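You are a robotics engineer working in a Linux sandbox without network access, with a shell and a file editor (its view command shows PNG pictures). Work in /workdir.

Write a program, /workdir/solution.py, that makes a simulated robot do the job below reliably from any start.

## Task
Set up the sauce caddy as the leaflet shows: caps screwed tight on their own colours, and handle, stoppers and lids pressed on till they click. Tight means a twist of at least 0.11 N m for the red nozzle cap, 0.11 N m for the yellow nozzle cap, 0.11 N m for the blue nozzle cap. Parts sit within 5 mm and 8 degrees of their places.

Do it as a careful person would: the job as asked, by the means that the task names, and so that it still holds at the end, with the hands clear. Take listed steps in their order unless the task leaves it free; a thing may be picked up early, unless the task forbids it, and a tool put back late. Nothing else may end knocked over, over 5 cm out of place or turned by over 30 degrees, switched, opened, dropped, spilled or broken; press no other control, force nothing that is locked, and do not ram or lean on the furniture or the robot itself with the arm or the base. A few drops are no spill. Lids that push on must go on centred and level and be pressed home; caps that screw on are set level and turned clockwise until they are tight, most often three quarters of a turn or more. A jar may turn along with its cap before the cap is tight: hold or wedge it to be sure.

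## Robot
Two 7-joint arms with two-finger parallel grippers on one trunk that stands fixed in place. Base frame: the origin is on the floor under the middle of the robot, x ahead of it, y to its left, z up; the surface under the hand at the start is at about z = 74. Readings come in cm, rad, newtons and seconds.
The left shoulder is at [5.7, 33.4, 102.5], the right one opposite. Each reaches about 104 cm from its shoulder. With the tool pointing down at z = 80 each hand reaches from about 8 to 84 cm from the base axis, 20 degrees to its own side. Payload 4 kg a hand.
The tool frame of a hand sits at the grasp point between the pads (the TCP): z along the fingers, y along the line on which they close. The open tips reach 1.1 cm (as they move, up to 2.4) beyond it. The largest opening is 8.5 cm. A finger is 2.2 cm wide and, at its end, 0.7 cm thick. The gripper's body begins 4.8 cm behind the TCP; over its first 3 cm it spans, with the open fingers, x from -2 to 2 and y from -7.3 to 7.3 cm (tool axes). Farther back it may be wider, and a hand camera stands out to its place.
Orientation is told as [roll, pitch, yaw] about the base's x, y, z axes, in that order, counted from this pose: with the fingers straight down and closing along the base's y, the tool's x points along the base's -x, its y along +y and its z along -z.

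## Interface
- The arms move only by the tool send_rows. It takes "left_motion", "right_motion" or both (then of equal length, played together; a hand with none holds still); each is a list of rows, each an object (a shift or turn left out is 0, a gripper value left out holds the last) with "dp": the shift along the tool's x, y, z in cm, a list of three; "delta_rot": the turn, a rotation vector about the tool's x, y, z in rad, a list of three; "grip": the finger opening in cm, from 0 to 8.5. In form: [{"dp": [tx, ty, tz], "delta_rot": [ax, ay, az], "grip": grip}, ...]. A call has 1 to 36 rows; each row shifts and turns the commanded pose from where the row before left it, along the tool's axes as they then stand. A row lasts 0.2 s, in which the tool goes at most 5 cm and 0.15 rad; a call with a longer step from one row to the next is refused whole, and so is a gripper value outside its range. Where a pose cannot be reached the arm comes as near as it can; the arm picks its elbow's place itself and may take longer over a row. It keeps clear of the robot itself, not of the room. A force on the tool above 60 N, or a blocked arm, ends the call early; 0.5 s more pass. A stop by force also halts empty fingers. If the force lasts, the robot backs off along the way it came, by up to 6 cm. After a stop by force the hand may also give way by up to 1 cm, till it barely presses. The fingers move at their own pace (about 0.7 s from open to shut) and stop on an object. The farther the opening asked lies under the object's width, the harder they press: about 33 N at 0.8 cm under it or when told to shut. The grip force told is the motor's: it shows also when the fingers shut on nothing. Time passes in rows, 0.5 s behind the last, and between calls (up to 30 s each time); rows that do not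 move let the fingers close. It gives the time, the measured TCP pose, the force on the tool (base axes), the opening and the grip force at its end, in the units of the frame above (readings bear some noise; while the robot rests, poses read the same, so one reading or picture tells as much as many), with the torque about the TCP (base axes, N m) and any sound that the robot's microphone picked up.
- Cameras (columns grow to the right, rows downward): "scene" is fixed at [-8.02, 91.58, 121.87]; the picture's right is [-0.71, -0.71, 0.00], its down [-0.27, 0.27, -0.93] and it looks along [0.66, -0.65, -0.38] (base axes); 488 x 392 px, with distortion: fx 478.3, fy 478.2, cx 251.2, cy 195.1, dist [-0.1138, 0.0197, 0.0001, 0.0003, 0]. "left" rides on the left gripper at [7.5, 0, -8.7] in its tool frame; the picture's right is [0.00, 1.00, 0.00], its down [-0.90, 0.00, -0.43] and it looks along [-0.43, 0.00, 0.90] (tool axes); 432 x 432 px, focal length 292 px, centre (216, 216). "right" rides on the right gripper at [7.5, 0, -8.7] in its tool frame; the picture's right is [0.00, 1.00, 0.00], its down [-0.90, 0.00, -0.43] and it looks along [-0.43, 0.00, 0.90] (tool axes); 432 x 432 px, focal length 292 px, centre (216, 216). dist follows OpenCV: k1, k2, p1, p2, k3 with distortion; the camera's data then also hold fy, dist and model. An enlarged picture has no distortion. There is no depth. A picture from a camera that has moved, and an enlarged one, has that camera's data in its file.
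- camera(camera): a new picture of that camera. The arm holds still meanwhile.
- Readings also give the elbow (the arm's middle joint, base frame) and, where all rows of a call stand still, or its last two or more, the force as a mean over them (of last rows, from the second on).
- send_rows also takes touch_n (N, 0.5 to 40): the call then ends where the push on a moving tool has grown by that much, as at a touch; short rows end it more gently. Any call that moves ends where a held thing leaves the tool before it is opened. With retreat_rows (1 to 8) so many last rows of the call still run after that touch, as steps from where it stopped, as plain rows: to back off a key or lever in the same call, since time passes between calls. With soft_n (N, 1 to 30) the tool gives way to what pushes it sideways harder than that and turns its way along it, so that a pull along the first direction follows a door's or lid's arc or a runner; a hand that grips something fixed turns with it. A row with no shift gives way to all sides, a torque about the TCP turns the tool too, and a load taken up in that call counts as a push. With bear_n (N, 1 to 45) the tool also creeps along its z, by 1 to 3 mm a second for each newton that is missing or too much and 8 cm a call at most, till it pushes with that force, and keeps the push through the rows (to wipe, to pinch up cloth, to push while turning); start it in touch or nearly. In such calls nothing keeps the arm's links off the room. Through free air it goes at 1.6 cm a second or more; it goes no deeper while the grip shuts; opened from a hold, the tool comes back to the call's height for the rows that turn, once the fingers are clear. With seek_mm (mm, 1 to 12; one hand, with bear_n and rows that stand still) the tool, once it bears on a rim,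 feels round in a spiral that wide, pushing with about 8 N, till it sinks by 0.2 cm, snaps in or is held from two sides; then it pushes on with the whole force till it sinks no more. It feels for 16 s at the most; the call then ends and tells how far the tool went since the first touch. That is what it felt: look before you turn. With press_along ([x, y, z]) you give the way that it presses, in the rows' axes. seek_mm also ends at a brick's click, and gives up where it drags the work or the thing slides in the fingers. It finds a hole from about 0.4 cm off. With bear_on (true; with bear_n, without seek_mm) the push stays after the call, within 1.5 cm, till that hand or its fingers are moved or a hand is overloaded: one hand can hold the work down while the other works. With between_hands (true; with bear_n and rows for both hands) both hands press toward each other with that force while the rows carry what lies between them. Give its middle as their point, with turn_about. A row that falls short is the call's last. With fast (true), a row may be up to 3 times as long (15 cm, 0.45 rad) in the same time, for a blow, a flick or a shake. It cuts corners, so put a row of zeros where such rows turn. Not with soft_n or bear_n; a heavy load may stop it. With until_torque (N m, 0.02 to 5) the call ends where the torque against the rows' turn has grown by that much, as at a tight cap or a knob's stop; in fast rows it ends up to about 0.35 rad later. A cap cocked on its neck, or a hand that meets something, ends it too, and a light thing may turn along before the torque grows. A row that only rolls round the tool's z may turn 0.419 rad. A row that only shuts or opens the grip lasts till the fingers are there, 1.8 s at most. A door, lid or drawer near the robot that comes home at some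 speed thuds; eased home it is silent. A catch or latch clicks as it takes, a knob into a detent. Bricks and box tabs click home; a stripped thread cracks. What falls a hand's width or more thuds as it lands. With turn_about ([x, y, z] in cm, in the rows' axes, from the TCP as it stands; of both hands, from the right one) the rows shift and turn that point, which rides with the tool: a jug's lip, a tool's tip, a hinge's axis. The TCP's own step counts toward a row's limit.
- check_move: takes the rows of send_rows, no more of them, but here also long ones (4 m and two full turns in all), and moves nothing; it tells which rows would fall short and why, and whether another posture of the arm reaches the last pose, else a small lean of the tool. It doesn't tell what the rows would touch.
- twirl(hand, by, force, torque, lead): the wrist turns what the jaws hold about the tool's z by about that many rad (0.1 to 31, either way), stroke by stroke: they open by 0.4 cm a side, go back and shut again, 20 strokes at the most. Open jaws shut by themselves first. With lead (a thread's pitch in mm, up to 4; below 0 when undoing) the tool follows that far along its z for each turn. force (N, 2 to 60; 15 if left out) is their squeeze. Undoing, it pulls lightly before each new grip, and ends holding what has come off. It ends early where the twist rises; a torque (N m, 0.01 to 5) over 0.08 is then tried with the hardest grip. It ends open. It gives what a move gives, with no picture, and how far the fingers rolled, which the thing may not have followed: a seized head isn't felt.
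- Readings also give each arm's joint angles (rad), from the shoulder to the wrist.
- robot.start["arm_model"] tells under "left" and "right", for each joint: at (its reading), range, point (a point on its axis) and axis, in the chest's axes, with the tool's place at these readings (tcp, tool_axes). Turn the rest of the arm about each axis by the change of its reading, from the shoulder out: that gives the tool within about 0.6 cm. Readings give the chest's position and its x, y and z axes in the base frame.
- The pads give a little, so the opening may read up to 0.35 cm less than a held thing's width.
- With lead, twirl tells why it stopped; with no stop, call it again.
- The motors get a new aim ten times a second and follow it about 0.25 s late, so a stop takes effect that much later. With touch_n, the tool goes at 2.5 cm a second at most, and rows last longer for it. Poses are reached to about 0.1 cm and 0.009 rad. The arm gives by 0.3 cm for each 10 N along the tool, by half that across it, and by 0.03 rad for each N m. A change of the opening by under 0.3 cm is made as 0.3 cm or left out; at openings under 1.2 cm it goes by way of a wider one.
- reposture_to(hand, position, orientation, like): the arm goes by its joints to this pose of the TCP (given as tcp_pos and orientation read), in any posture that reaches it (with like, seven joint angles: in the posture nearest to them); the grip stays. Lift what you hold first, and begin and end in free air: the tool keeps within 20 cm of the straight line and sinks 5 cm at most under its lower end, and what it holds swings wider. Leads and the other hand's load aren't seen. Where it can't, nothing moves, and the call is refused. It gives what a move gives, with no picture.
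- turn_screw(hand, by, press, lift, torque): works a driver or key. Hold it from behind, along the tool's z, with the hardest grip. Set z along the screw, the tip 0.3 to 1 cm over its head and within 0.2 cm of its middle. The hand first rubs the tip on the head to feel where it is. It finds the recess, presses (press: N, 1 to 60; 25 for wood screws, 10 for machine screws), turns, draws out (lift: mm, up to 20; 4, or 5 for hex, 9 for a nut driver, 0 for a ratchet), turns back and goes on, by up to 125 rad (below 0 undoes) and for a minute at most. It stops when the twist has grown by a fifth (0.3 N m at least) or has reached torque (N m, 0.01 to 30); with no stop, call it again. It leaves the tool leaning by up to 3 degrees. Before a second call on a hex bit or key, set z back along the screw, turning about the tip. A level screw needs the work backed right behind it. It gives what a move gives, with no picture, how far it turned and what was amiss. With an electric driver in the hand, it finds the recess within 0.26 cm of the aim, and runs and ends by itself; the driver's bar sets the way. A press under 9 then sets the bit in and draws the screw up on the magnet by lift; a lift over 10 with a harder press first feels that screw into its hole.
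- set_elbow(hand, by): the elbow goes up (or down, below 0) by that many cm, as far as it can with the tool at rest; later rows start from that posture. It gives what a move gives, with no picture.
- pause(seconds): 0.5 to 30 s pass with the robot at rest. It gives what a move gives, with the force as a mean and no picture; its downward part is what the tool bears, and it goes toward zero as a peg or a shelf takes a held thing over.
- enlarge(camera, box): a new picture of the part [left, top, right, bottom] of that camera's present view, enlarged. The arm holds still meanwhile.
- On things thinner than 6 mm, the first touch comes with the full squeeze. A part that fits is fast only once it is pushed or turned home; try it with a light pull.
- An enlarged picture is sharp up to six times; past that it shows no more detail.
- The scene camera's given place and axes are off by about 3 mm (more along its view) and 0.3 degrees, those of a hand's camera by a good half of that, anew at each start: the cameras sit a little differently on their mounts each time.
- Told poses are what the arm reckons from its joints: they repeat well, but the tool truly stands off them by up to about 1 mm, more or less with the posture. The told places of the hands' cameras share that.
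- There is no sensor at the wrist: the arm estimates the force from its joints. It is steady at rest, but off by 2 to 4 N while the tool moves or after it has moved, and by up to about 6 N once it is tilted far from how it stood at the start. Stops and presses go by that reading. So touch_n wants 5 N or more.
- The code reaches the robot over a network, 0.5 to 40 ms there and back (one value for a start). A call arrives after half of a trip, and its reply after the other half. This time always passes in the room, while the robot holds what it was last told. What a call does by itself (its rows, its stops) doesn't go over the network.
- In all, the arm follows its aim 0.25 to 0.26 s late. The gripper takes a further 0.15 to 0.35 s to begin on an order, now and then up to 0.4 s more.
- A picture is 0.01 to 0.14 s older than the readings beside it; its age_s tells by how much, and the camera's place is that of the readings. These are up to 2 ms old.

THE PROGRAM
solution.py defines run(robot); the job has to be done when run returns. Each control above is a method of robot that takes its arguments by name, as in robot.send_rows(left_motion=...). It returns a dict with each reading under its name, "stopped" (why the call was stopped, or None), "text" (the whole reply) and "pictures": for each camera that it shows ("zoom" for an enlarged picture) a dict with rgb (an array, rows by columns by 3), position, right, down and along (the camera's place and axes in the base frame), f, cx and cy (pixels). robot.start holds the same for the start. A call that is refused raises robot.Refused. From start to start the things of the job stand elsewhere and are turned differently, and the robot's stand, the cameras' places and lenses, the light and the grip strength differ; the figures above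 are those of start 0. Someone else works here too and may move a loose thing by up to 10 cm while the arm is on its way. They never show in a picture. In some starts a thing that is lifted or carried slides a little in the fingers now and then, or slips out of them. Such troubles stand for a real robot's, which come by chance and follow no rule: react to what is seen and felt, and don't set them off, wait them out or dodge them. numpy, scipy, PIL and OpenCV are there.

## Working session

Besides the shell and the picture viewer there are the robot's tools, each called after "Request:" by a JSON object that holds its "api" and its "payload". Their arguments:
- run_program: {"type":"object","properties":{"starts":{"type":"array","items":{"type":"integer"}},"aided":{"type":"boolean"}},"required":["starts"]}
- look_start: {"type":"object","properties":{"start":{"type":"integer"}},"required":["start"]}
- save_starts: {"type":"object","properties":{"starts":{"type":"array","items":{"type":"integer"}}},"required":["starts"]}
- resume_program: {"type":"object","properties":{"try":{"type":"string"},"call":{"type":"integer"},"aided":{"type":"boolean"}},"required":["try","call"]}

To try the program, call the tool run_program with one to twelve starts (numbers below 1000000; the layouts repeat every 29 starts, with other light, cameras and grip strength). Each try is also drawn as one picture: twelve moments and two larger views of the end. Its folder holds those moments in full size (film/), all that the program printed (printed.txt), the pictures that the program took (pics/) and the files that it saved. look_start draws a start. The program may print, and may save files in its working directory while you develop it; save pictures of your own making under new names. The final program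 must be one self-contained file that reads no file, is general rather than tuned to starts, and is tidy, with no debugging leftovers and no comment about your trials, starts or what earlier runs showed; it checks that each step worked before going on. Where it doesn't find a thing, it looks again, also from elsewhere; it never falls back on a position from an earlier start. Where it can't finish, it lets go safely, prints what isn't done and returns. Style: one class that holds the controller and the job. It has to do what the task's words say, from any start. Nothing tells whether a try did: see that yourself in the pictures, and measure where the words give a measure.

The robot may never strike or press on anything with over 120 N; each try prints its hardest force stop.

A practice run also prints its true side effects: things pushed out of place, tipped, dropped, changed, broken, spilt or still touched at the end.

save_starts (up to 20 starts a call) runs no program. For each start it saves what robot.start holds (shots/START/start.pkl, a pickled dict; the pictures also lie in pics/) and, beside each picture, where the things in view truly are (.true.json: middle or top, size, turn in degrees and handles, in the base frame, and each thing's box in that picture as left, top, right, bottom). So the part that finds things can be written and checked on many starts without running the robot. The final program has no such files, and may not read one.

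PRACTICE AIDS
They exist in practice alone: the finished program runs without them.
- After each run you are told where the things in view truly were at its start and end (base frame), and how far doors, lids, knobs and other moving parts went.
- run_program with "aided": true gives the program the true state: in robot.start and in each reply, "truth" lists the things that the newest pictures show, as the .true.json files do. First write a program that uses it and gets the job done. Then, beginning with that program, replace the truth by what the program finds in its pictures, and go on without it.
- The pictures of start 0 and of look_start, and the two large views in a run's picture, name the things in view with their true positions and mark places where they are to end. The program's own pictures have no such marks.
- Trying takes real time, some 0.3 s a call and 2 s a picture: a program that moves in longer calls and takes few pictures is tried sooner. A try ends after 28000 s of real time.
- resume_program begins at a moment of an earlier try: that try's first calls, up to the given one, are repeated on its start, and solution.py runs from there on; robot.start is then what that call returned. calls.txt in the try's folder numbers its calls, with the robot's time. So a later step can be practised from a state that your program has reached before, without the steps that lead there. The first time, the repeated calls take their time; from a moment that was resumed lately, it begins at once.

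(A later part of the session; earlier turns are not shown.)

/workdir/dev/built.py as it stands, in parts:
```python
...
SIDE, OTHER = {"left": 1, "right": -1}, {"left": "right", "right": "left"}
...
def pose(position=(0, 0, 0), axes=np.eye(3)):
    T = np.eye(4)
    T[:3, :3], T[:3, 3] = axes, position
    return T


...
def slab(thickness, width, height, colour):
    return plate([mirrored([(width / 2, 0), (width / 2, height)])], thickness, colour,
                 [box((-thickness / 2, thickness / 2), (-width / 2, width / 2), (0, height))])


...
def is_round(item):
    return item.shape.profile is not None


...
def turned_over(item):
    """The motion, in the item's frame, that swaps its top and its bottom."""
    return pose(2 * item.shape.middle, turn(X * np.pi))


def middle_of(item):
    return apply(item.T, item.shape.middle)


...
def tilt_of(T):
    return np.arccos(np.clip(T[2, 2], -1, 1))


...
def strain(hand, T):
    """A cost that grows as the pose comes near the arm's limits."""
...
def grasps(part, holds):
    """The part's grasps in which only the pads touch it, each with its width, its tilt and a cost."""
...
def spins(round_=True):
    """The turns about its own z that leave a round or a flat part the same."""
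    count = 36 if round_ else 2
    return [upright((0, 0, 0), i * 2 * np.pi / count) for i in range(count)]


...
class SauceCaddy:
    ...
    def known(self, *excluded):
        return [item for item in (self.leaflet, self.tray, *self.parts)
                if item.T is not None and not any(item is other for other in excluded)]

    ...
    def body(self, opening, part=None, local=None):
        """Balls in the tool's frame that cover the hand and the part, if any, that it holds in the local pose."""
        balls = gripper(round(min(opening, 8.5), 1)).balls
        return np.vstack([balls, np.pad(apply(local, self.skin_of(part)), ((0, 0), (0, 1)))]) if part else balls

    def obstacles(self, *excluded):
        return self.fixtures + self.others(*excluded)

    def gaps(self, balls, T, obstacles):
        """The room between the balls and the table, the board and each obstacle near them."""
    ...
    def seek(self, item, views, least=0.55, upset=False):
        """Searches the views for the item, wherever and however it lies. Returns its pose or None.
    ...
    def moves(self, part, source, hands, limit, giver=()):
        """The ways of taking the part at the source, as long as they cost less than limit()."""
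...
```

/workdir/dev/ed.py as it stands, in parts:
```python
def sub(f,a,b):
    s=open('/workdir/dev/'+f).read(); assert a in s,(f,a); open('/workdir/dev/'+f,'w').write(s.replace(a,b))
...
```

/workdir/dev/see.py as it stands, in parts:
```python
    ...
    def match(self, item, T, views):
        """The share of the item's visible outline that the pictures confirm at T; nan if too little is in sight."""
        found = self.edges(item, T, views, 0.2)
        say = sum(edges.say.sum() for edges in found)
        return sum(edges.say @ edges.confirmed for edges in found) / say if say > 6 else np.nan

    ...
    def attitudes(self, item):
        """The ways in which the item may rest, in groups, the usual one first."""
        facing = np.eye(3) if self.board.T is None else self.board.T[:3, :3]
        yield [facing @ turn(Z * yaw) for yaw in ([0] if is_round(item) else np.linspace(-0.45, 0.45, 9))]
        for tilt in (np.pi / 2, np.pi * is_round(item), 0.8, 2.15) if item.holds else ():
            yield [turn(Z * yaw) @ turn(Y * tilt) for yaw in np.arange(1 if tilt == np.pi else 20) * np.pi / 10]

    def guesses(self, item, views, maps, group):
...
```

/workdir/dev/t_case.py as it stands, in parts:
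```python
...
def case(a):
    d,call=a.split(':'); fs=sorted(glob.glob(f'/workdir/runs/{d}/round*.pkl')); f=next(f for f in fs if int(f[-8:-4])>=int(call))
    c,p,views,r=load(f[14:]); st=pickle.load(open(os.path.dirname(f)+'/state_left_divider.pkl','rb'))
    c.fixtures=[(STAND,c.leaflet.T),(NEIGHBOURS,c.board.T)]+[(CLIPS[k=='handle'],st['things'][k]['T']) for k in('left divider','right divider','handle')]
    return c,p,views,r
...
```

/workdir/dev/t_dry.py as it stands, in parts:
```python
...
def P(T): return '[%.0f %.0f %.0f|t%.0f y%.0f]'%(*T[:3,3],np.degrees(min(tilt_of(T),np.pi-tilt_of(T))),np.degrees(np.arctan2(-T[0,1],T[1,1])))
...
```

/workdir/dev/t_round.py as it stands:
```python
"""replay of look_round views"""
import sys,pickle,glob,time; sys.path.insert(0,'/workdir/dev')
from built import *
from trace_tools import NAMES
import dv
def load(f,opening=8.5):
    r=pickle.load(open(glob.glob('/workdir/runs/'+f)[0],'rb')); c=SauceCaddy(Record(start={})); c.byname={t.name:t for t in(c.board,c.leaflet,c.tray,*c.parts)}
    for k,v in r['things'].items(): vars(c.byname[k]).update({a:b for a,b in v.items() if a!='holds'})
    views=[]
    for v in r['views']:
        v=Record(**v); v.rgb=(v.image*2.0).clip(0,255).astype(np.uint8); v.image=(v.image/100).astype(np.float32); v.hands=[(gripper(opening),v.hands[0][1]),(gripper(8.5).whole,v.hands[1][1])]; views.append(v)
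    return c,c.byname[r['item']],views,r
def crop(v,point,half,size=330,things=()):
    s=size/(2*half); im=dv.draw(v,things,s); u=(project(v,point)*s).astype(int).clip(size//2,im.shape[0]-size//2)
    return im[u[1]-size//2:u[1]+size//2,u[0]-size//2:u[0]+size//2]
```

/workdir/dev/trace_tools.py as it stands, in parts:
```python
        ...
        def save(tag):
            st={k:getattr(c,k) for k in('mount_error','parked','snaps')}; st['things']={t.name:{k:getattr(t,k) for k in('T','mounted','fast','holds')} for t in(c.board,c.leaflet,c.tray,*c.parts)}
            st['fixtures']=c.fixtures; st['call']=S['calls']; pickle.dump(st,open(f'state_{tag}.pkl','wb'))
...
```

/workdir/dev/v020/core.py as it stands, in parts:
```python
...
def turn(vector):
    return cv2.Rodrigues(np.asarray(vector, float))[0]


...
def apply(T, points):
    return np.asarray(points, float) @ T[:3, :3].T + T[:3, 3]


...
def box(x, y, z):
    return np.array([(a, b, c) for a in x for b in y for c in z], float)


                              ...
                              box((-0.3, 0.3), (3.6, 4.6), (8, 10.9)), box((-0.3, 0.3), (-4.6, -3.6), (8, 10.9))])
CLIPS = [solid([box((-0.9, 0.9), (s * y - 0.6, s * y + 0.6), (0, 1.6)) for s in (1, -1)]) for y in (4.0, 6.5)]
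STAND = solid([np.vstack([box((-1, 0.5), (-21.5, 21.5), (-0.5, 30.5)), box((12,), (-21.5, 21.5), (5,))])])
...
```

View /tmp/a.png

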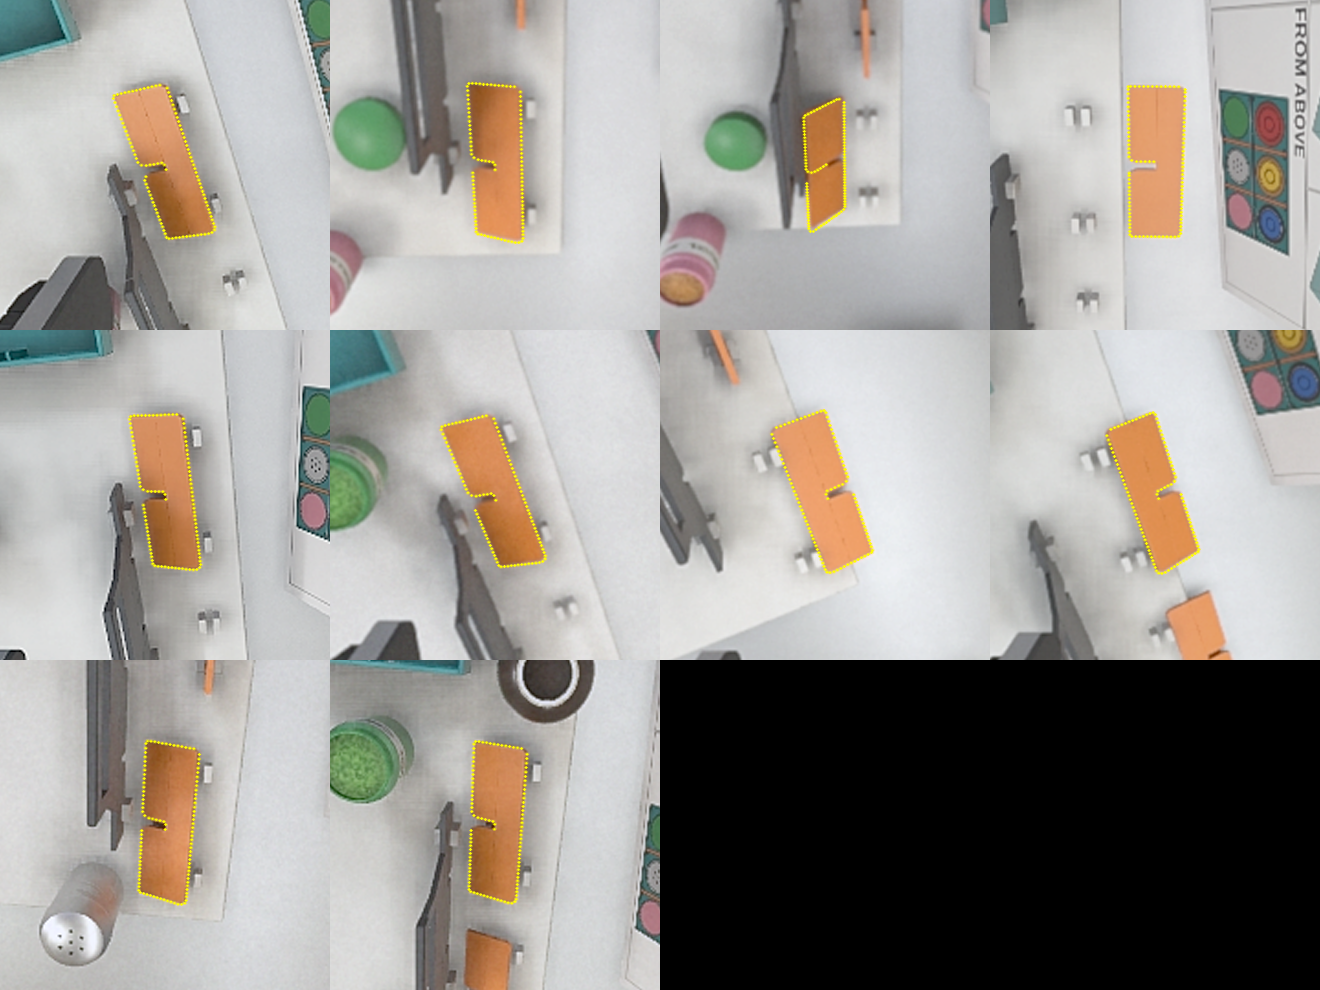

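```bash
cd /workdir/dev && export OMP_NUM_THREADS=1; cat > t_why.py <<'E'
from t_case import *
for a in sys.argv[1:]:
    c,p,views,r=case(a); p.T=c.seek(p,views,.55,True); out=[]
    names=['table','board','stand','neigh','clip1','clip2','clipH']+[q.name for q in c.known(p)]
    for w in grasps(p,p.holds):
        for sp in spins(is_round(p)):
            tool=p.T@sp@w.tool; b=c.body(w.width+.8); s=min(strain(h,tool) for h in SIDE)
            if tool[2,2]>0.05: continue
            g=list(c.gaps(b,tool,[])); g+=[c.gaps(b,tool,[o])[2:].min(initial=3) for o in c.obstacles(p)]
            out.append((min(g),names[int(np.argmin(g))],s,w.width,w.tilt,(sp@w.tool)[1,3],P(tool)))
    out.sort(key=lambda o:-o[0]); print(a,p.name,middle_of(p).round(1),'picks',len(list(c.moves(p,p.T,SIDE,lambda:25))))
    for o in out[:2]+[o for o in out if o[2]<9][:3]: print('   gap %.2f %s strain %.1f w%.1f tilt%.2f y%.1f %s'%o)
E
python3 t_why.py 022_start29:118 022_start34:74 022_start35:244 022_start38:126 022_start40:123 022_start41:73 022_start41:288 022_start44:73 022_start44:275; python3 rep.py ../runs/022_start{32,34,35} | cut -c1-200 | grep -v "> relocate\|> recover\|! bring\|! pick\|! place" | head -90
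```

```text
022_start29:118 right divider [71.6 -6.6 75.9] picks 0
   gap 0.06 clip2 strain inf w3.6 tilt1.02 y-5.7 [70 -1 77|t3 y-78]
   gap 0.06 clip2 strain inf w3.6 tilt1.02 y-5.7 [70 -1 77|t3 y102]
   gap 0.06 clip2 strain 0.0 w3.9 tilt1.22 y-5.7 [70 -1 78|t8 y102]
   gap 0.06 clip2 strain 0.0 w3.9 tilt1.22 y-5.7 [70 -1 78|t8 y-78]
   gap 0.03 board strain 0.0 w4.0 tilt1.42 y-5.7 [70 -1 78|t20 y-78]
022_start34:74 left divider [ 66.1 -32.7  76. ] picks 0
   gap 0.48 board strain inf w0.4 tilt2.79 y0.8 [70 -34 78|t63 y-90]
   gap 0.48 board strain inf w0.4 tilt2.79 y0.8 [70 -34 78|t63 y90]
   gap 0.07 clip1 strain 0.0 w3.9 tilt1.22 y5.7 [66 -38 78|t9 y89]
   gap 0.06 clip1 strain 0.0 w3.6 tilt1.02 y5.7 [66 -38 77|t3 y89]
   gap 0.06 clip1 strain 0.0 w3.6 tilt1.02 y5.7 [66 -38 77|t3 y-91]
022_start35:244 right divider [ 61.1 -24.9  74.2] picks 0
   gap -0.38 board strain 0.0 w4.0 tilt1.57 y-2.3 [61 -23 77|t0 y88]
   gap -0.38 board strain 0.0 w4.0 tilt1.57 y-2.3 [61 -23 77|t0 y-92]
   gap -0.38 board strain 0.0 w4.0 tilt1.57 y-2.3 [61 -23 77|t0 y88]
   gap -0.38 board strain 0.0 w4.0 tilt1.57 y-2.3 [61 -23 77|t0 y-92]
   gap -0.38 board strain 0.0 w4.0 tilt1.57 y0.0 [61 -25 77|t0 y88]
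022_start38:126 right divider [ 69.3 -27.3  75.9] picks 0
   gap 0.08 clip2 strain 0.0 w3.9 tilt1.22 y-5.7 [69 -22 78|t7 y94]
   gap 0.08 clip2 strain 0.0 w3.9 tilt1.22 y-5.7 [69 -22 78|t7 y-86]
   gap 0.08 clip2 strain 0.0 w3.9 tilt1.22 y-5.7 [69 -22 78|t7 y94]
   gap 0.08 clip2 strain 0.0 w3.9 tilt1.22 y-5.7 [69 -22 78|t7 y-86]
   gap 0.06 board strain 0.0 w3.6 tilt1.02 y-5.7 [69 -22 77|t4 y94]
022_start40:123 right divider [ 73.9 -21.1  76. ] picks 0
   gap 0.44 board strain inf w0.4 tilt2.79 y0.8 [77 -21 78|t63 y105]
   gap 0.20 table strain inf w0.4 tilt2.59 y1.3 [78 -21 78|t66 y-75]
   gap 0.02 clip2 strain 0.0 w3.6 tilt1.02 y-2.3 [73 -19 77|t3 y104]
   gap 0.02 clip2 strain 0.0 w3.6 tilt1.02 y-2.3 [73 -19 77|t3 y-76]
   gap -0.02 clip2 strain 0.0 w3.6 tilt1.02 y-5.7 [73 -16 77|t3 y-76]
022_start41:73 left divider [ 84.8 -30.9  75.1] picks 0
   gap 0.59 table strain inf w4.0 tilt1.57 y0.0 [85 -31 77|t13 y-77]
   gap 0.59 table strain inf w4.0 tilt1.57 y0.0 [85 -31 77|t13 y103]
   gap -0.60 table strain 0.0 w3.6 tilt1.02 y5.7 [83 -25 76|t19 y-78]
   gap -0.60 table strain 0.0 w3.6 tilt1.02 y5.7 [83 -25 76|t19 y102]
   gap -0.61 table strain 0.0 w3.6 tilt1.02 y4.5 [83 -27 76|t19 y-78]
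022_start41:288 right divider [ 81.9 -16.3  75.1] picks 0
   gap 0.08 table strain inf w4.0 tilt1.42 y0.0 [82 -16 77|t17 y-77]
   gap 0.08 table strain inf w4.0 tilt1.42 y0.0 [82 -16 77|t17 y103]
   gap -1.08 table strain 0.2 w0.4 tilt2.79 y-0.8 [79 -18 77|t67 y101]
   gap -1.19 green jar strain 0.3 w0.4 tilt2.79 y0.8 [78 -16 77|t66 y-79]
   gap -1.31 table strain 0.0 w0.4 tilt2.59 y1.3 [78 -16 77|t68 y-79]
022_start44:73 left divider [ 62.5 -51.9  75.9] picks 0
   gap 0.30 table strain inf w0.4 tilt2.79 y0.8 [66 -53 78|t64 y83]
   gap -0.08 table strain inf w0.4 tilt2.59 y1.3 [66 -54 78|t67 y83]
   gap -0.18 shaker strain 0.0 w3.6 tilt1.02 y2.3 [62 -54 77|t4 y83]
   gap -0.18 shaker strain 0.0 w3.6 tilt1.02 y2.3 [62 -54 77|t4 y-97]
   gap -0.34 clipH strain 0.6 w4.0 tilt1.42 y0.0 [62 -52 78|t19 y-97]
022_start44:275 right divider [ 64.3 -37.1  75.9] picks 0
   gap 0.09 board strain 0.0 w3.6 tilt1.02 y-2.3 [65 -35 77|t4 y84]
   gap -0.13 soy bottle strain 0.0 w3.6 tilt1.02 y-5.7 [65 -31 77|t4 y-96]
   gap 0.09 board strain 0.0 w3.6 tilt1.02 y-2.3 [65 -35 77|t4 y84]
   gap -0.13 soy bottle strain 0.0 w3.6 tilt1.02 y-5.7 [65 -31 77|t4 y-96]
   gap -0.31 handle strain 0.0 w3.9 tilt1.22 y4.5 [64 -42 78|t7 y84]
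== ../runs/022_start32 END 1928.5350534915924 1180.9
55 [left divider] DROP left divider h11.7 tilt0.09
58 [left divider] #58 send_ r n1  t100 [73.02 -6.19 93.51|t6 y105] w1.87 F[2.5, -1.3, 0.2] e121 heard: thud
104 [right divider] DROP right divider h12.4 tilt0.01
107 [right divider] #107 send_ r n1  t166 [76.81 -20.53 94.22|t5 y-75] w1.87 F[2.8, -2.5, -0.1] e120 heard: thud
121 [right divider] = next_move {hand=right width=3.62 opening=5.32 tilt=1.02 tool=[76.46 -26.72 77.31|t3 y-75] local=[5.70 1.71 0.35|t58 y90] cost=9.42 goal=None} 8.3s
193 [right divider] = refit right divider True m0.97 [75.13 -20.79 74.80|t0 y15] err -0.07,0.11,-0.00 t0/180
202 [right divider] = refit_load right divider True m0.92 [58.75 6.79 81.10|t0 y-76] err 0.04,-0.00,-0.10 t0/180 [0.02 0.00 4.54|t1 y-90]
205 [right divider] = refit_load right divider True m0.95 [58.81 6.78 79.94|t0 y-75] err 0.10,0.08,-0.06 t0/180 [0.03 -0.01 4.53|t1 y-90]
211 [right divider] = refit right divider True m0.98 [58.91 6.80 75.24|t0 y-75] err 0.11,0.10,0.04 t0/180
220 [handle] DROP handle h15.3 tilt0.07
223 [handle] #223 send_ r n1  t326 [69.74 -14.74 105.55|t3 y104] w2.08 F[0.7, -1.5, -0.3] e126 heard: thud
234 [handle] = next_move {hand=left width=0.60 opening=2.30 tilt=0.00 tool=[61.01 -14.45 82.08|t67 y154] local=[-0.00 -0.00 12.94|t0 y90] cost=4.37 goal=[58.04 9.55 75.24|t0 y15]} 0.5s
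277 [handle] #277 send_ l n5 {'bear_n': 10, 'seek_mm': 4} t410 [58.15 9.43 90.31|t1 y104] w0.57 F[-0.1, -2.7, 7.9] e131 the left tool went since the first touch: [0.03, 0.01, -0.17]
285 [handle] #285 send_ l n5 {'bear_n': 10, 'seek_mm': 4} t433 [58.16 9.30 90.22|t0 y104] w0.57 F[-1.6, -3.6, 8.3] e130 the left tool went since the first touch: [0.03, 0.01, -0.13]
293 [handle] #293 send_ l n5 {'bear_n': 10, 'seek_mm': 4} t457 [58.00 9.16 90.16|t0 y105] w0.57 F[2.0, -1.1, 8.6] e130 the left tool went since the first touch: [-0.12, -0.07, -0.09]
294 [handle] > put_down left False @710s
304 [handle] = refit_load handle True m0.71 [71.69 -9.26 80.64|t68 y-146] err 0.22,-0.23,-0.00 t68/69 [0.46 0.01 13.29|t1 y-90]
308 [handle] #308 send_ l n8 {'touch_n': 7} t472 [60.87 -14.78 81.93|t69 y157] w0.57 F[1.7, 0.6, 1.1] e106 stopped in row 8 (left hand): the force on the tool changed by as much as was asked; the comm
309 [handle] #309 send_ l n1  t473 [60.86 -14.77 81.91|t69 y157] w1.4 F[1.7, 0.3, 0.5] e106
312 [handle] = refit handle True m0.81 [71.87 -9.27 77.35|t69 y-148] err -0.00,-0.27,0.09 t69/69
380 [handle] = next_move {hand=left width=0.60 opening=2.30 tilt=0.00 tool=[60.93 -14.13 82.05|t67 y-29] local=[-0.00 -0.00 12.94|t0 y90] cost=4.77 goal=[57.91 8.94 75.25|t0 y15]} 0.4s
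429 [handle] #429 send_ l n5 {'bear_n': 10, 'seek_mm': 4} t646 [57.87 8.83 89.78|t1 y105] w0.57 F[3.7, -4.3, 8.3] e131 the left tool went since the first touch: [-0.14, -0.15, -0.22]
437 [handle] #437 send_ l n5 {'bear_n': 10, 'seek_mm': 4} t670 [57.84 8.51 89.77|t1 y104] w0.57 F[3.2, 1.5, 6.5] e130 the left tool went since the first touch: [-0.07, -0.32, -0.13]
446 [handle] #446 send_ l n5 {'bear_n': 10, 'seek_mm': 4} t694 [57.86 8.15 91.67|t1 y105] w0.57 F[1.2, -2.1, 7.3] e130 the left tool went since the first touch: [-0.08, 0.02, -0.18]
447 [handle] > put_down left False @1152s
469 [handle] = refit handle True m0.43 [71.91 -8.94 77.43|t69 y-148] err -0.92,-0.61,0.68 t69/57
571 [handle] #571 send_ l n5 {'bear_n': 10, 'seek_mm': 4} t869 [57.95 7.95 89.82|t1 y105] w0.57 F[1.4, 0.1, 8.1] e131 the left tool went since the first touch: [0.01, -0.05, -0.15]
579 [handle] #579 send_ l n5 {'bear_n': 10, 'seek_mm': 4} t893 [57.84 7.49 89.70|t1 y102] w0.57 F[2.0, -1.4, 8.9] e130 the left tool went since the first touch: [-0.13, -0.2, -0.16]
587 [handle] #587 send_ l n5 {'bear_n': 10, 'seek_mm': 4} t916 [57.81 7.22 91.73|t0 y101] w0.57 F[-0.3, -0.1, 9.3] e130 the left tool went since the first touch: [-0.01, 0.02, -0.1]
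588 [handle] > put_down left False @1548s
604 [handle] = refit handle True m0.83 [72.18 -9.49 75.67|t57 y-157] err -0.00,-0.32,0.02 t57/58
666 [handle] = next_move {hand=right width=0.60 opening=2.30 tilt=0.35 tool=[61.43 -11.95 82.65|t61 y118] local=[-3.73 -0.00 12.66|t20 y90] cost=4.90 goal=[57.71 7.08 75.26|t0 y12]} 0.4s
714 [handle] #714 send_ r n5 {'bear_n': 10, 'seek_mm': 4} t1089 [58.03 6.22 89.99|t20 y-77] w0.57 F[1.3, -1.5, 10.0] e130 the right tool went since the first touch: [0.07, -0.1, -0.26]
724 [handle] #724 send_ r n5 {'bear_n': 10, 'seek_mm': 4} t1115 [58.04 5.18 89.86|t23 y-78] w0.57 F[3.5, -5.0, 9.5] e130 the right tool went since the first touch: [-0.09, -0.29, -0.26]
728 [handle] = refit_load handle True m0.73 [57.34 6.90 80.23|t3 y12] err -0.19,0.60,-0.08 t3/4 [-3.74 -0.02 12.55|t20 y-90]
732 [handle] #732 send_ r n5 {'bear_n': 10, 'seek_mm': 4} t1138 [57.89 4.98 91.79|t20 y-79] w0.57 F[0.6, -3.2, 9.9] e131 the right tool went since the first touch: [-0.03, 0.06, -0.12]
733 [handle] > put_down right False @1865s
748 [handle] = refit_load handle True m0.68 [72.33 -9.44 80.94|t57 y-159] err 0.45,-0.77,-0.00 t57/57 [-3.73 0.02 12.54|t20 y-90]
756 [handle] = refit handle False m0.16 [72.97 -9.29 75.61|t60 y-161] err 0.96,-1.16,1.65 t60/90
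twist []
snaps []
== ../runs/022_start34 END 1059.1345219612122 873.0
54 [left divider] DROP left divider h5.4 tilt-0.03
75 [left divider] ! next_move RuntimeError('no grasp takes the left divider to its place')
128 [left divider] ! next_move RuntimeError('no grasp takes the left divider to its place')
181 [left divider] = next_move {hand=right width=3.62 opening=5.32 tilt=2.12 tool=[65.97 -38.39 77.37|t2 y-93] local=[5.70 -1.71 2.44|t58 y-90] cost=9.27 goal=None} 13.7s
185 [left divider] = refit left divider True m0.85 [64.39 -32.62 75.00|t62 y-1] err 0.05,0.06,0.06 t62/116
189 [left divider] #189 send_ r n1  t332 [66.25 -38.22 77.22|t3 y-91] w0.42 F[0.9, 0.6, 1.3] e125 stopped in row 1 (right hand): the held thing left the tool; the commanded pose is now the measured
247 [left divider] ! next_move RuntimeError('no grasp takes the left divider to its place')
247 [right divider] ! next_move RuntimeError('no grasp takes the right divider to its place')
256 [right divider] ! next_move RuntimeError('no grasp takes the right divider to its place')
353 [right divider] ! relocate RuntimeError('the right divider is nowhere to be seen')
406 [right divider] ! next_move RuntimeError('no grasp takes the right divider to its place')
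459 [right divider] = next_move {hand=right width=0.40 opening=2.10 tilt=0.80 tool=[63.87 -39.51 78.15|t61 y89] local=[-1.68 -0.00 8.31|t46 y90] cost=15.55 goal=[48.68 28.66 74.80|t0 y-1]} 14.7s
469 [right divider] = refit right divider True m0.69 [67.32 -32.53 74.94|t47 y179] err -0.05,-0.02,0.00 t47/132
469 [right divider] = refit pink jar True m0.91 [53.83 -40.10 74.80|t0 y-175] err -0.07,0.30,-0.00 t0/0
469 [right divider] = refit green lid True m1.00 [58.50 -30.16 74.80|t0 y-160] err 0.00,0.24,-0.00 t0/0
477 [right divider] DROP right divider h8.2 tilt0.05
491 [handle] = refit right divider True m0.69 [67.17 -34.18 74.93|t48 y175] err -0.02,0.06,-0.04 t48/132
twist []
snaps [('520', '30')]
== ../runs/022_start35 END 893.5072839260101 689.9
54 [left divider] DROP left divider h6.3 tilt-0.09
75 [left divider] = next_move {hand=right width=3.89 opening=5.59 tilt=1.22 tool=[52.60 -45.74 77.62|t7 y88] local=[-5.70 -1.88 1.02|t70 y-90] cost=7.24 goal=None} 6.3s
149 [right divider] = refit handle True m0.73 [50.03 -32.13 74.80|t0 y-2] err 0.23,-0.13,-0.00 t0/0
157 [right divider] DROP right divider h15.6 tilt0.10
162 [right divider] #162 send_ r n1  t236 [55.74 -24.78 97.45|t6 y-92] w1.87 F[0.8, -0.6, 0.4] e137 heard: thud
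176 [right divider] = next_move {hand=right width=3.89 opening=5.59 tilt=1.22 tool=[58.82 -24.88 76.97|t15 y-92] local=[0.00 -1.88 1.02|t70 y-90] cost=8.80 goal=None} 10.6s
245 [right divider] ! next_move RuntimeError('no grasp takes the right divider to its place')
298 [right divider] ! next_move RuntimeError('no grasp takes the right divider to its place')
351 [right divider] ! next_move RuntimeError('no grasp takes the right divider to its place')
360 [handle] DROP handle h5.0 tilt-0.05
381 [handle] = next_move {hand=right width=4.00 opening=5.70 tilt=1.57 tool=[48.27 -24.23 79.82|t9 y-99] local=[-7.45 2.00 2.27|t90 y90] cost=5.87 goal=None} 0.8s
twist []
snaps [('447', '30')]
```

```bash
cd /workdir/dev && export OMP_NUM_THREADS=1; grep -h -A14 "= next_move.*width=3\.\|= next_move.*width=4\.0" ../runs/022_*/log.txt | grep "next_move\|n1  t.* w[034]\.\|^ *! pick" | sed 's/local=.*cost/cost/; s/ q3.*\]//; s/F\[.*\]//' | cut -c1-150 | awk '/next_move/{printf "\n%s",$0;next}{printf " || %s",$0}' | sed 's/  */ /g; s/= next_move {hand=//; s/send_ . n1 t[0-9]* \[[^]]*\]//g' | cut -c1-220; python3 - <<'E'
from t_case import *
c,p,views,r=case('022_start35:244'); T=c.fixtures[3][1]
blk=slab(0.6,1.0,1.5,'white')
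th=[(blk,T@pose((sx*.55,sy*4,0))) for sx in(1,-1) for sy in (1,-1)]
ims=[crop(v,T[:3,3],50,430,th) for v in views]; im2=[crop(v,T[:3,3],50,430,[]) for v in views]
dv.Image.fromarray(np.vstack([np.hstack(ims),np.hstack(im2)])).save('/tmp/a.png')
E
```

```text
 right width=4.01 opening=5.71 tilt=1.42 tool=[70.41 -18.26 77.94|t18 y-77] cost=6.32 goal=None} 1.4s || #137  w4.03 e127 
 right width=3.62 opening=5.32 tilt=1.02 tool=[76.46 -26.72 77.31|t3 y-75] cost=9.42 goal=None} 8.3s || #131  w0.39 e111 || ! pick RuntimeError('the fingers missed the right divider')
 right width=3.62 opening=5.32 tilt=2.12 tool=[65.97 -38.39 77.37|t2 y-93] cost=9.27 goal=None} 13.7s || #189  w0.42 e125 stopped in row 1 (right hand): the held thing left the tool; the commanded pose i || ! pick Runtim
 right width=3.89 opening=5.59 tilt=1.22 tool=[52.60 -45.74 77.62|t7 y88] cost=7.24 goal=None} 6.3s || #83  w3.92 e134 
 right width=3.89 opening=5.59 tilt=1.22 tool=[58.82 -24.88 76.97|t15 y-92] cost=8.80 goal=None} 10.6s || ! pick RuntimeError('the right arm fell short of a pose')
 right width=4.00 opening=5.70 tilt=1.57 tool=[48.27 -24.23 79.82|t9 y-99] cost=5.87 goal=None} 0.8s || #388  w4.0 e136 
 right width=3.96 opening=5.66 tilt=1.22 tool=[49.96 -36.33 78.56|t9 y81] cost=6.54 goal=None} 1.1s || #198  w3.89 e130 
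 right width=4.00 opening=5.70 tilt=1.57 tool=[68.14 -22.87 79.71|t9 y-79] cost=5.41 goal=None} 0.7s || #325  w4.0 e125 
 right width=4.04 opening=5.74 tilt=1.42 tool=[62.77 -51.61 79.50|t8 y78] cost=6.83 goal=None} 0.9s || #485  w4.0 e123 
 right width=3.89 opening=5.59 tilt=1.22 tool=[56.37 -47.88 77.62|t9 y87] cost=7.11 goal=None} 14.9s || #81  w3.93 e133 
 right width=4.01 opening=5.71 tilt=1.72 tool=[62.79 -27.08 77.05|t9 y87] cost=7.50 goal=None} 14.3s || #177  w4.0 e125 
```

View /tmp/a.png

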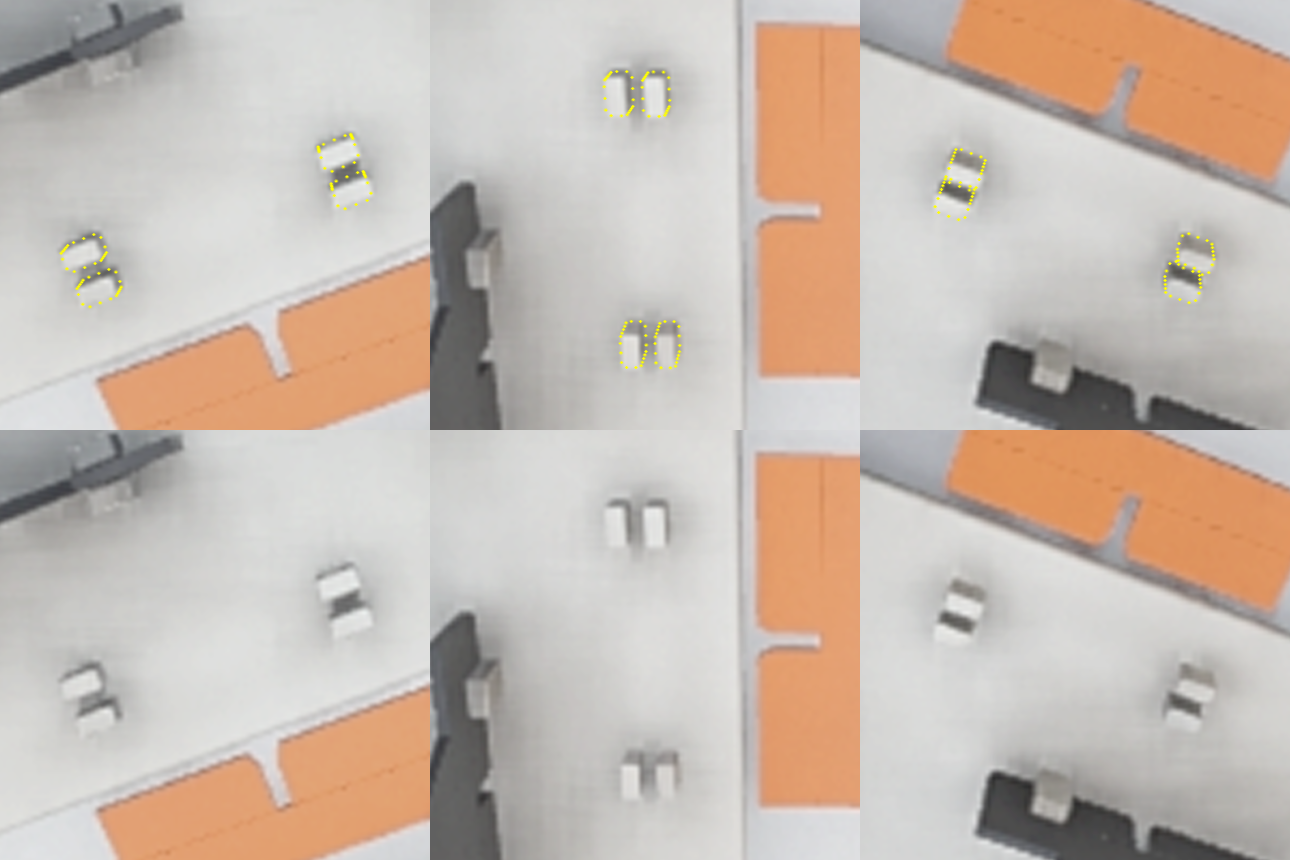

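```bash
cd /workdir/dev && export OMP_NUM_THREADS=1; grep -A12 "^ *= next_move.*58.82" ../runs/022_start35/log.txt | cut -c1-330 | tail -9; python3 - <<'E'
from ed import *
sub('core.py','''box((-0.9, 0.9), (s * y - 0.6, s * y + 0.6), (0, 1.6))''','''box((-0.75, 0.75), (s * y - 0.45, s * y + 0.45), (0, 1.4))''')
sub('see.py','''        yield [facing @ turn(Z * yaw) for yaw in ([0] if is_round(item) else np.linspace(-0.45, 0.45, 9))]
        for tilt in (np.pi / 2, np.pi * is_round(item), 0.8, 2.15) if item.holds else ():
            yield [turn(Z * yaw) @ turn(Y * tilt) for yaw in np.arange(1 if tilt == np.pi else 20) * np.pi / 10]
''','''        yield [facing @ turn(Z * yaw) for yaw in ([0] if is_round(item) else np.linspace(-0.45, 0.45, 9))]
        for tilt in (np.pi / 2, np.pi * is_round(item), 0.8, 2.15) if item.holds else ():
            yield [turn(Z * yaw) @ turn(Y * tilt) for yaw in np.arange(1 if tilt == np.pi else 20) * np.pi / 10]
''')
E
python3 build.py; python3 - <<'E'
from t_case import *
import re
for f in sorted(glob.glob('/workdir/runs/0[12][289]_*/round*.pkl')):
    r=pickle.load(open(f,'rb'))
    if 'divider' not in r['item']: continue
    c,p,views,r=load(f[14:]); T=c.seek(p,views,.55,True)
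    if T is None: print(f[14:],'NONE'); continue
    m=apply(T,p.shape.middle); t=min([t for t in r['truth'] if 'divider' in t['name']],key=lambda t:norm(m-t['centre']))
    key=(f[14:25],t['tilt'],tuple(t['centre']))
    if key==globals().get('last'): continue
    last=key
    print(f[14:],'t%.0f/%d'%(np.degrees(tilt_of(T)),t['tilt']),'m %.2f flipped %.2f'%(c.match(p,T,views),c.match(p,T@turned_over(p),views)))
E
```

```text
      #180 camera
      = refit right divider True m0.98 [56.73 -24.78 76.45|t55 y-3] err 0.07,-0.04,0.02 t125/123 
      #182 send_ r n10 {'touch_n': 10} t274 [58.78 -24.85 76.82|t14 y-92] w5.6 F[0.6, -0.3, 3.5] e124 q3,5,6,7=[-0.4, 0.3, 1.2, 1.2] 
      #183 send_ r n2  t275 [58.88 -24.87 76.77|t14 y-92] w5.6 F[1.9, -0.3, 5.7] e124 q3,5,6,7=[-0.4, 0.3, 1.2, 1.2] 
      #184 send_ r n2  t276 [58.88 -24.86 76.77|t14 y-93] w5.63 F[3.0, 0.1, 6.9] e124 q3,5,6,7=[-0.4, 0.3, 1.2, 1.2] 
      #185 send_ r n2  t276 [58.81 -24.85 76.75|t14 y-93] w5.69 F[5.0, -0.5, 9.8] e124 q3,5,6,7=[-0.4, 0.3, 1.2, 1.2] 
      #186 send_ r n1  t278 [58.86 -24.84 77.94|t14 y-92] w2.29 F[-1.9, -2.1, 30.9] e124 q3,5,6,7=[-0.4, 0.3, 1.2, 1.2] 
      #187 send_ r n1  t281 [59.80 -24.91 79.18|t12 y-92] w5.72 F[1.0, 0.6, -0.4] e125 q3,5,6,7=[-0.4, 0.3, 1.2, 1.2] right hand out of reach, approached as far as the arm can: row 1 (row 1: the arm can't take that pos
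    ! pick RuntimeError('the right arm fell short of a pose')
1795 lines
018_start14/round0067.pkl t0/0 m 0.94 flipped 0.89
018_start7/round0071.pkl t73/76 m 0.97 flipped 0.87
019_start13/round0076.pkl t50/57 m 0.75 flipped 0.66
019_start16/round0075.pkl t75/78 m 0.98 flipped 0.86
019_start16/round0305.pkl t0/180 m 0.95 flipped 0.98
019_start17/round0075.pkl t52/56 m 0.89 flipped 0.78
019_start18/round0074.pkl t54/57 m 0.98 flipped 0.88
019_start19/round0073.pkl t124/123 m 0.99 flipped 0.92
019_start4/round0075.pkl t105/102 m 0.96 flipped 0.86
019_start4/round0263.pkl t0/0 m 0.95 flipped 0.88
019_start4/round1352.pkl t105/102 m 0.97 flipped 0.86
022_start29/round0072.pkl t2/2 m 0.95 flipped 0.92
022_start29/round0119.pkl t118/117 m 0.98 flipped 0.88
022_start31/round0078.pkl t0/0 m 0.94 flipped 0.89
022_start31/round0127.pkl t117/116 m 0.99 flipped 0.89
022_start32/round0072.pkl t0/0 m 0.95 flipped 0.94
022_start32/round0121.pkl t118/116 m 0.99 flipped 0.87
022_start32/round0145.pkl t0/180 m 0.93 flipped 0.96
022_start34/round0075.pkl t119/116 m 0.96 flipped 0.85
022_start34/round0203.pkl t0/0 m 0.89 flipped 0.92
022_start34/round0256.pkl t44/132 m 0.72 flipped 0.79
022_start35/round0075.pkl t117/115 m 0.99 flipped 0.88
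022_start35/round0176.pkl t125/123 m 0.99 flipped 0.90
022_start35/round0200.pkl t90/90 m 0.99 flipped 0.85
022_start36/round0076.pkl t0/0 m 0.94 flipped 0.91
022_start36/round0130.pkl t0/0 m 0.94 flipped 0.91
022_start38/round0076.pkl t0/0 m 0.94 flipped 0.90
022_start38/round0127.pkl t117/116 m 0.99 flipped 0.88
022_start40/round0075.pkl t0/0 m 0.99 flipped 0.93
022_start40/round0124.pkl t119/117 m 0.96 flipped 0.85
022_start41/round0074.pkl t103/99 m 0.98 flipped 0.85
022_start41/round0289.pkl t115/112 m 0.97 flipped 0.85
022_start44/round0074.pkl t118/116 m 0.99 flipped 0.89
022_start44/round0276.pkl t117/116 m 0.99 flipped 0.89
022_start45/round0072.pkl t0/0 m 0.94 flipped 0.92
022_start45/round0126.pkl t0/0 m 0.95 flipped 0.93
022_start48/round0074.pkl t119/117 m 0.99 flipped 0.89
022_start48/round0170.pkl t90/90 m 0.96 flipped 0.85
```

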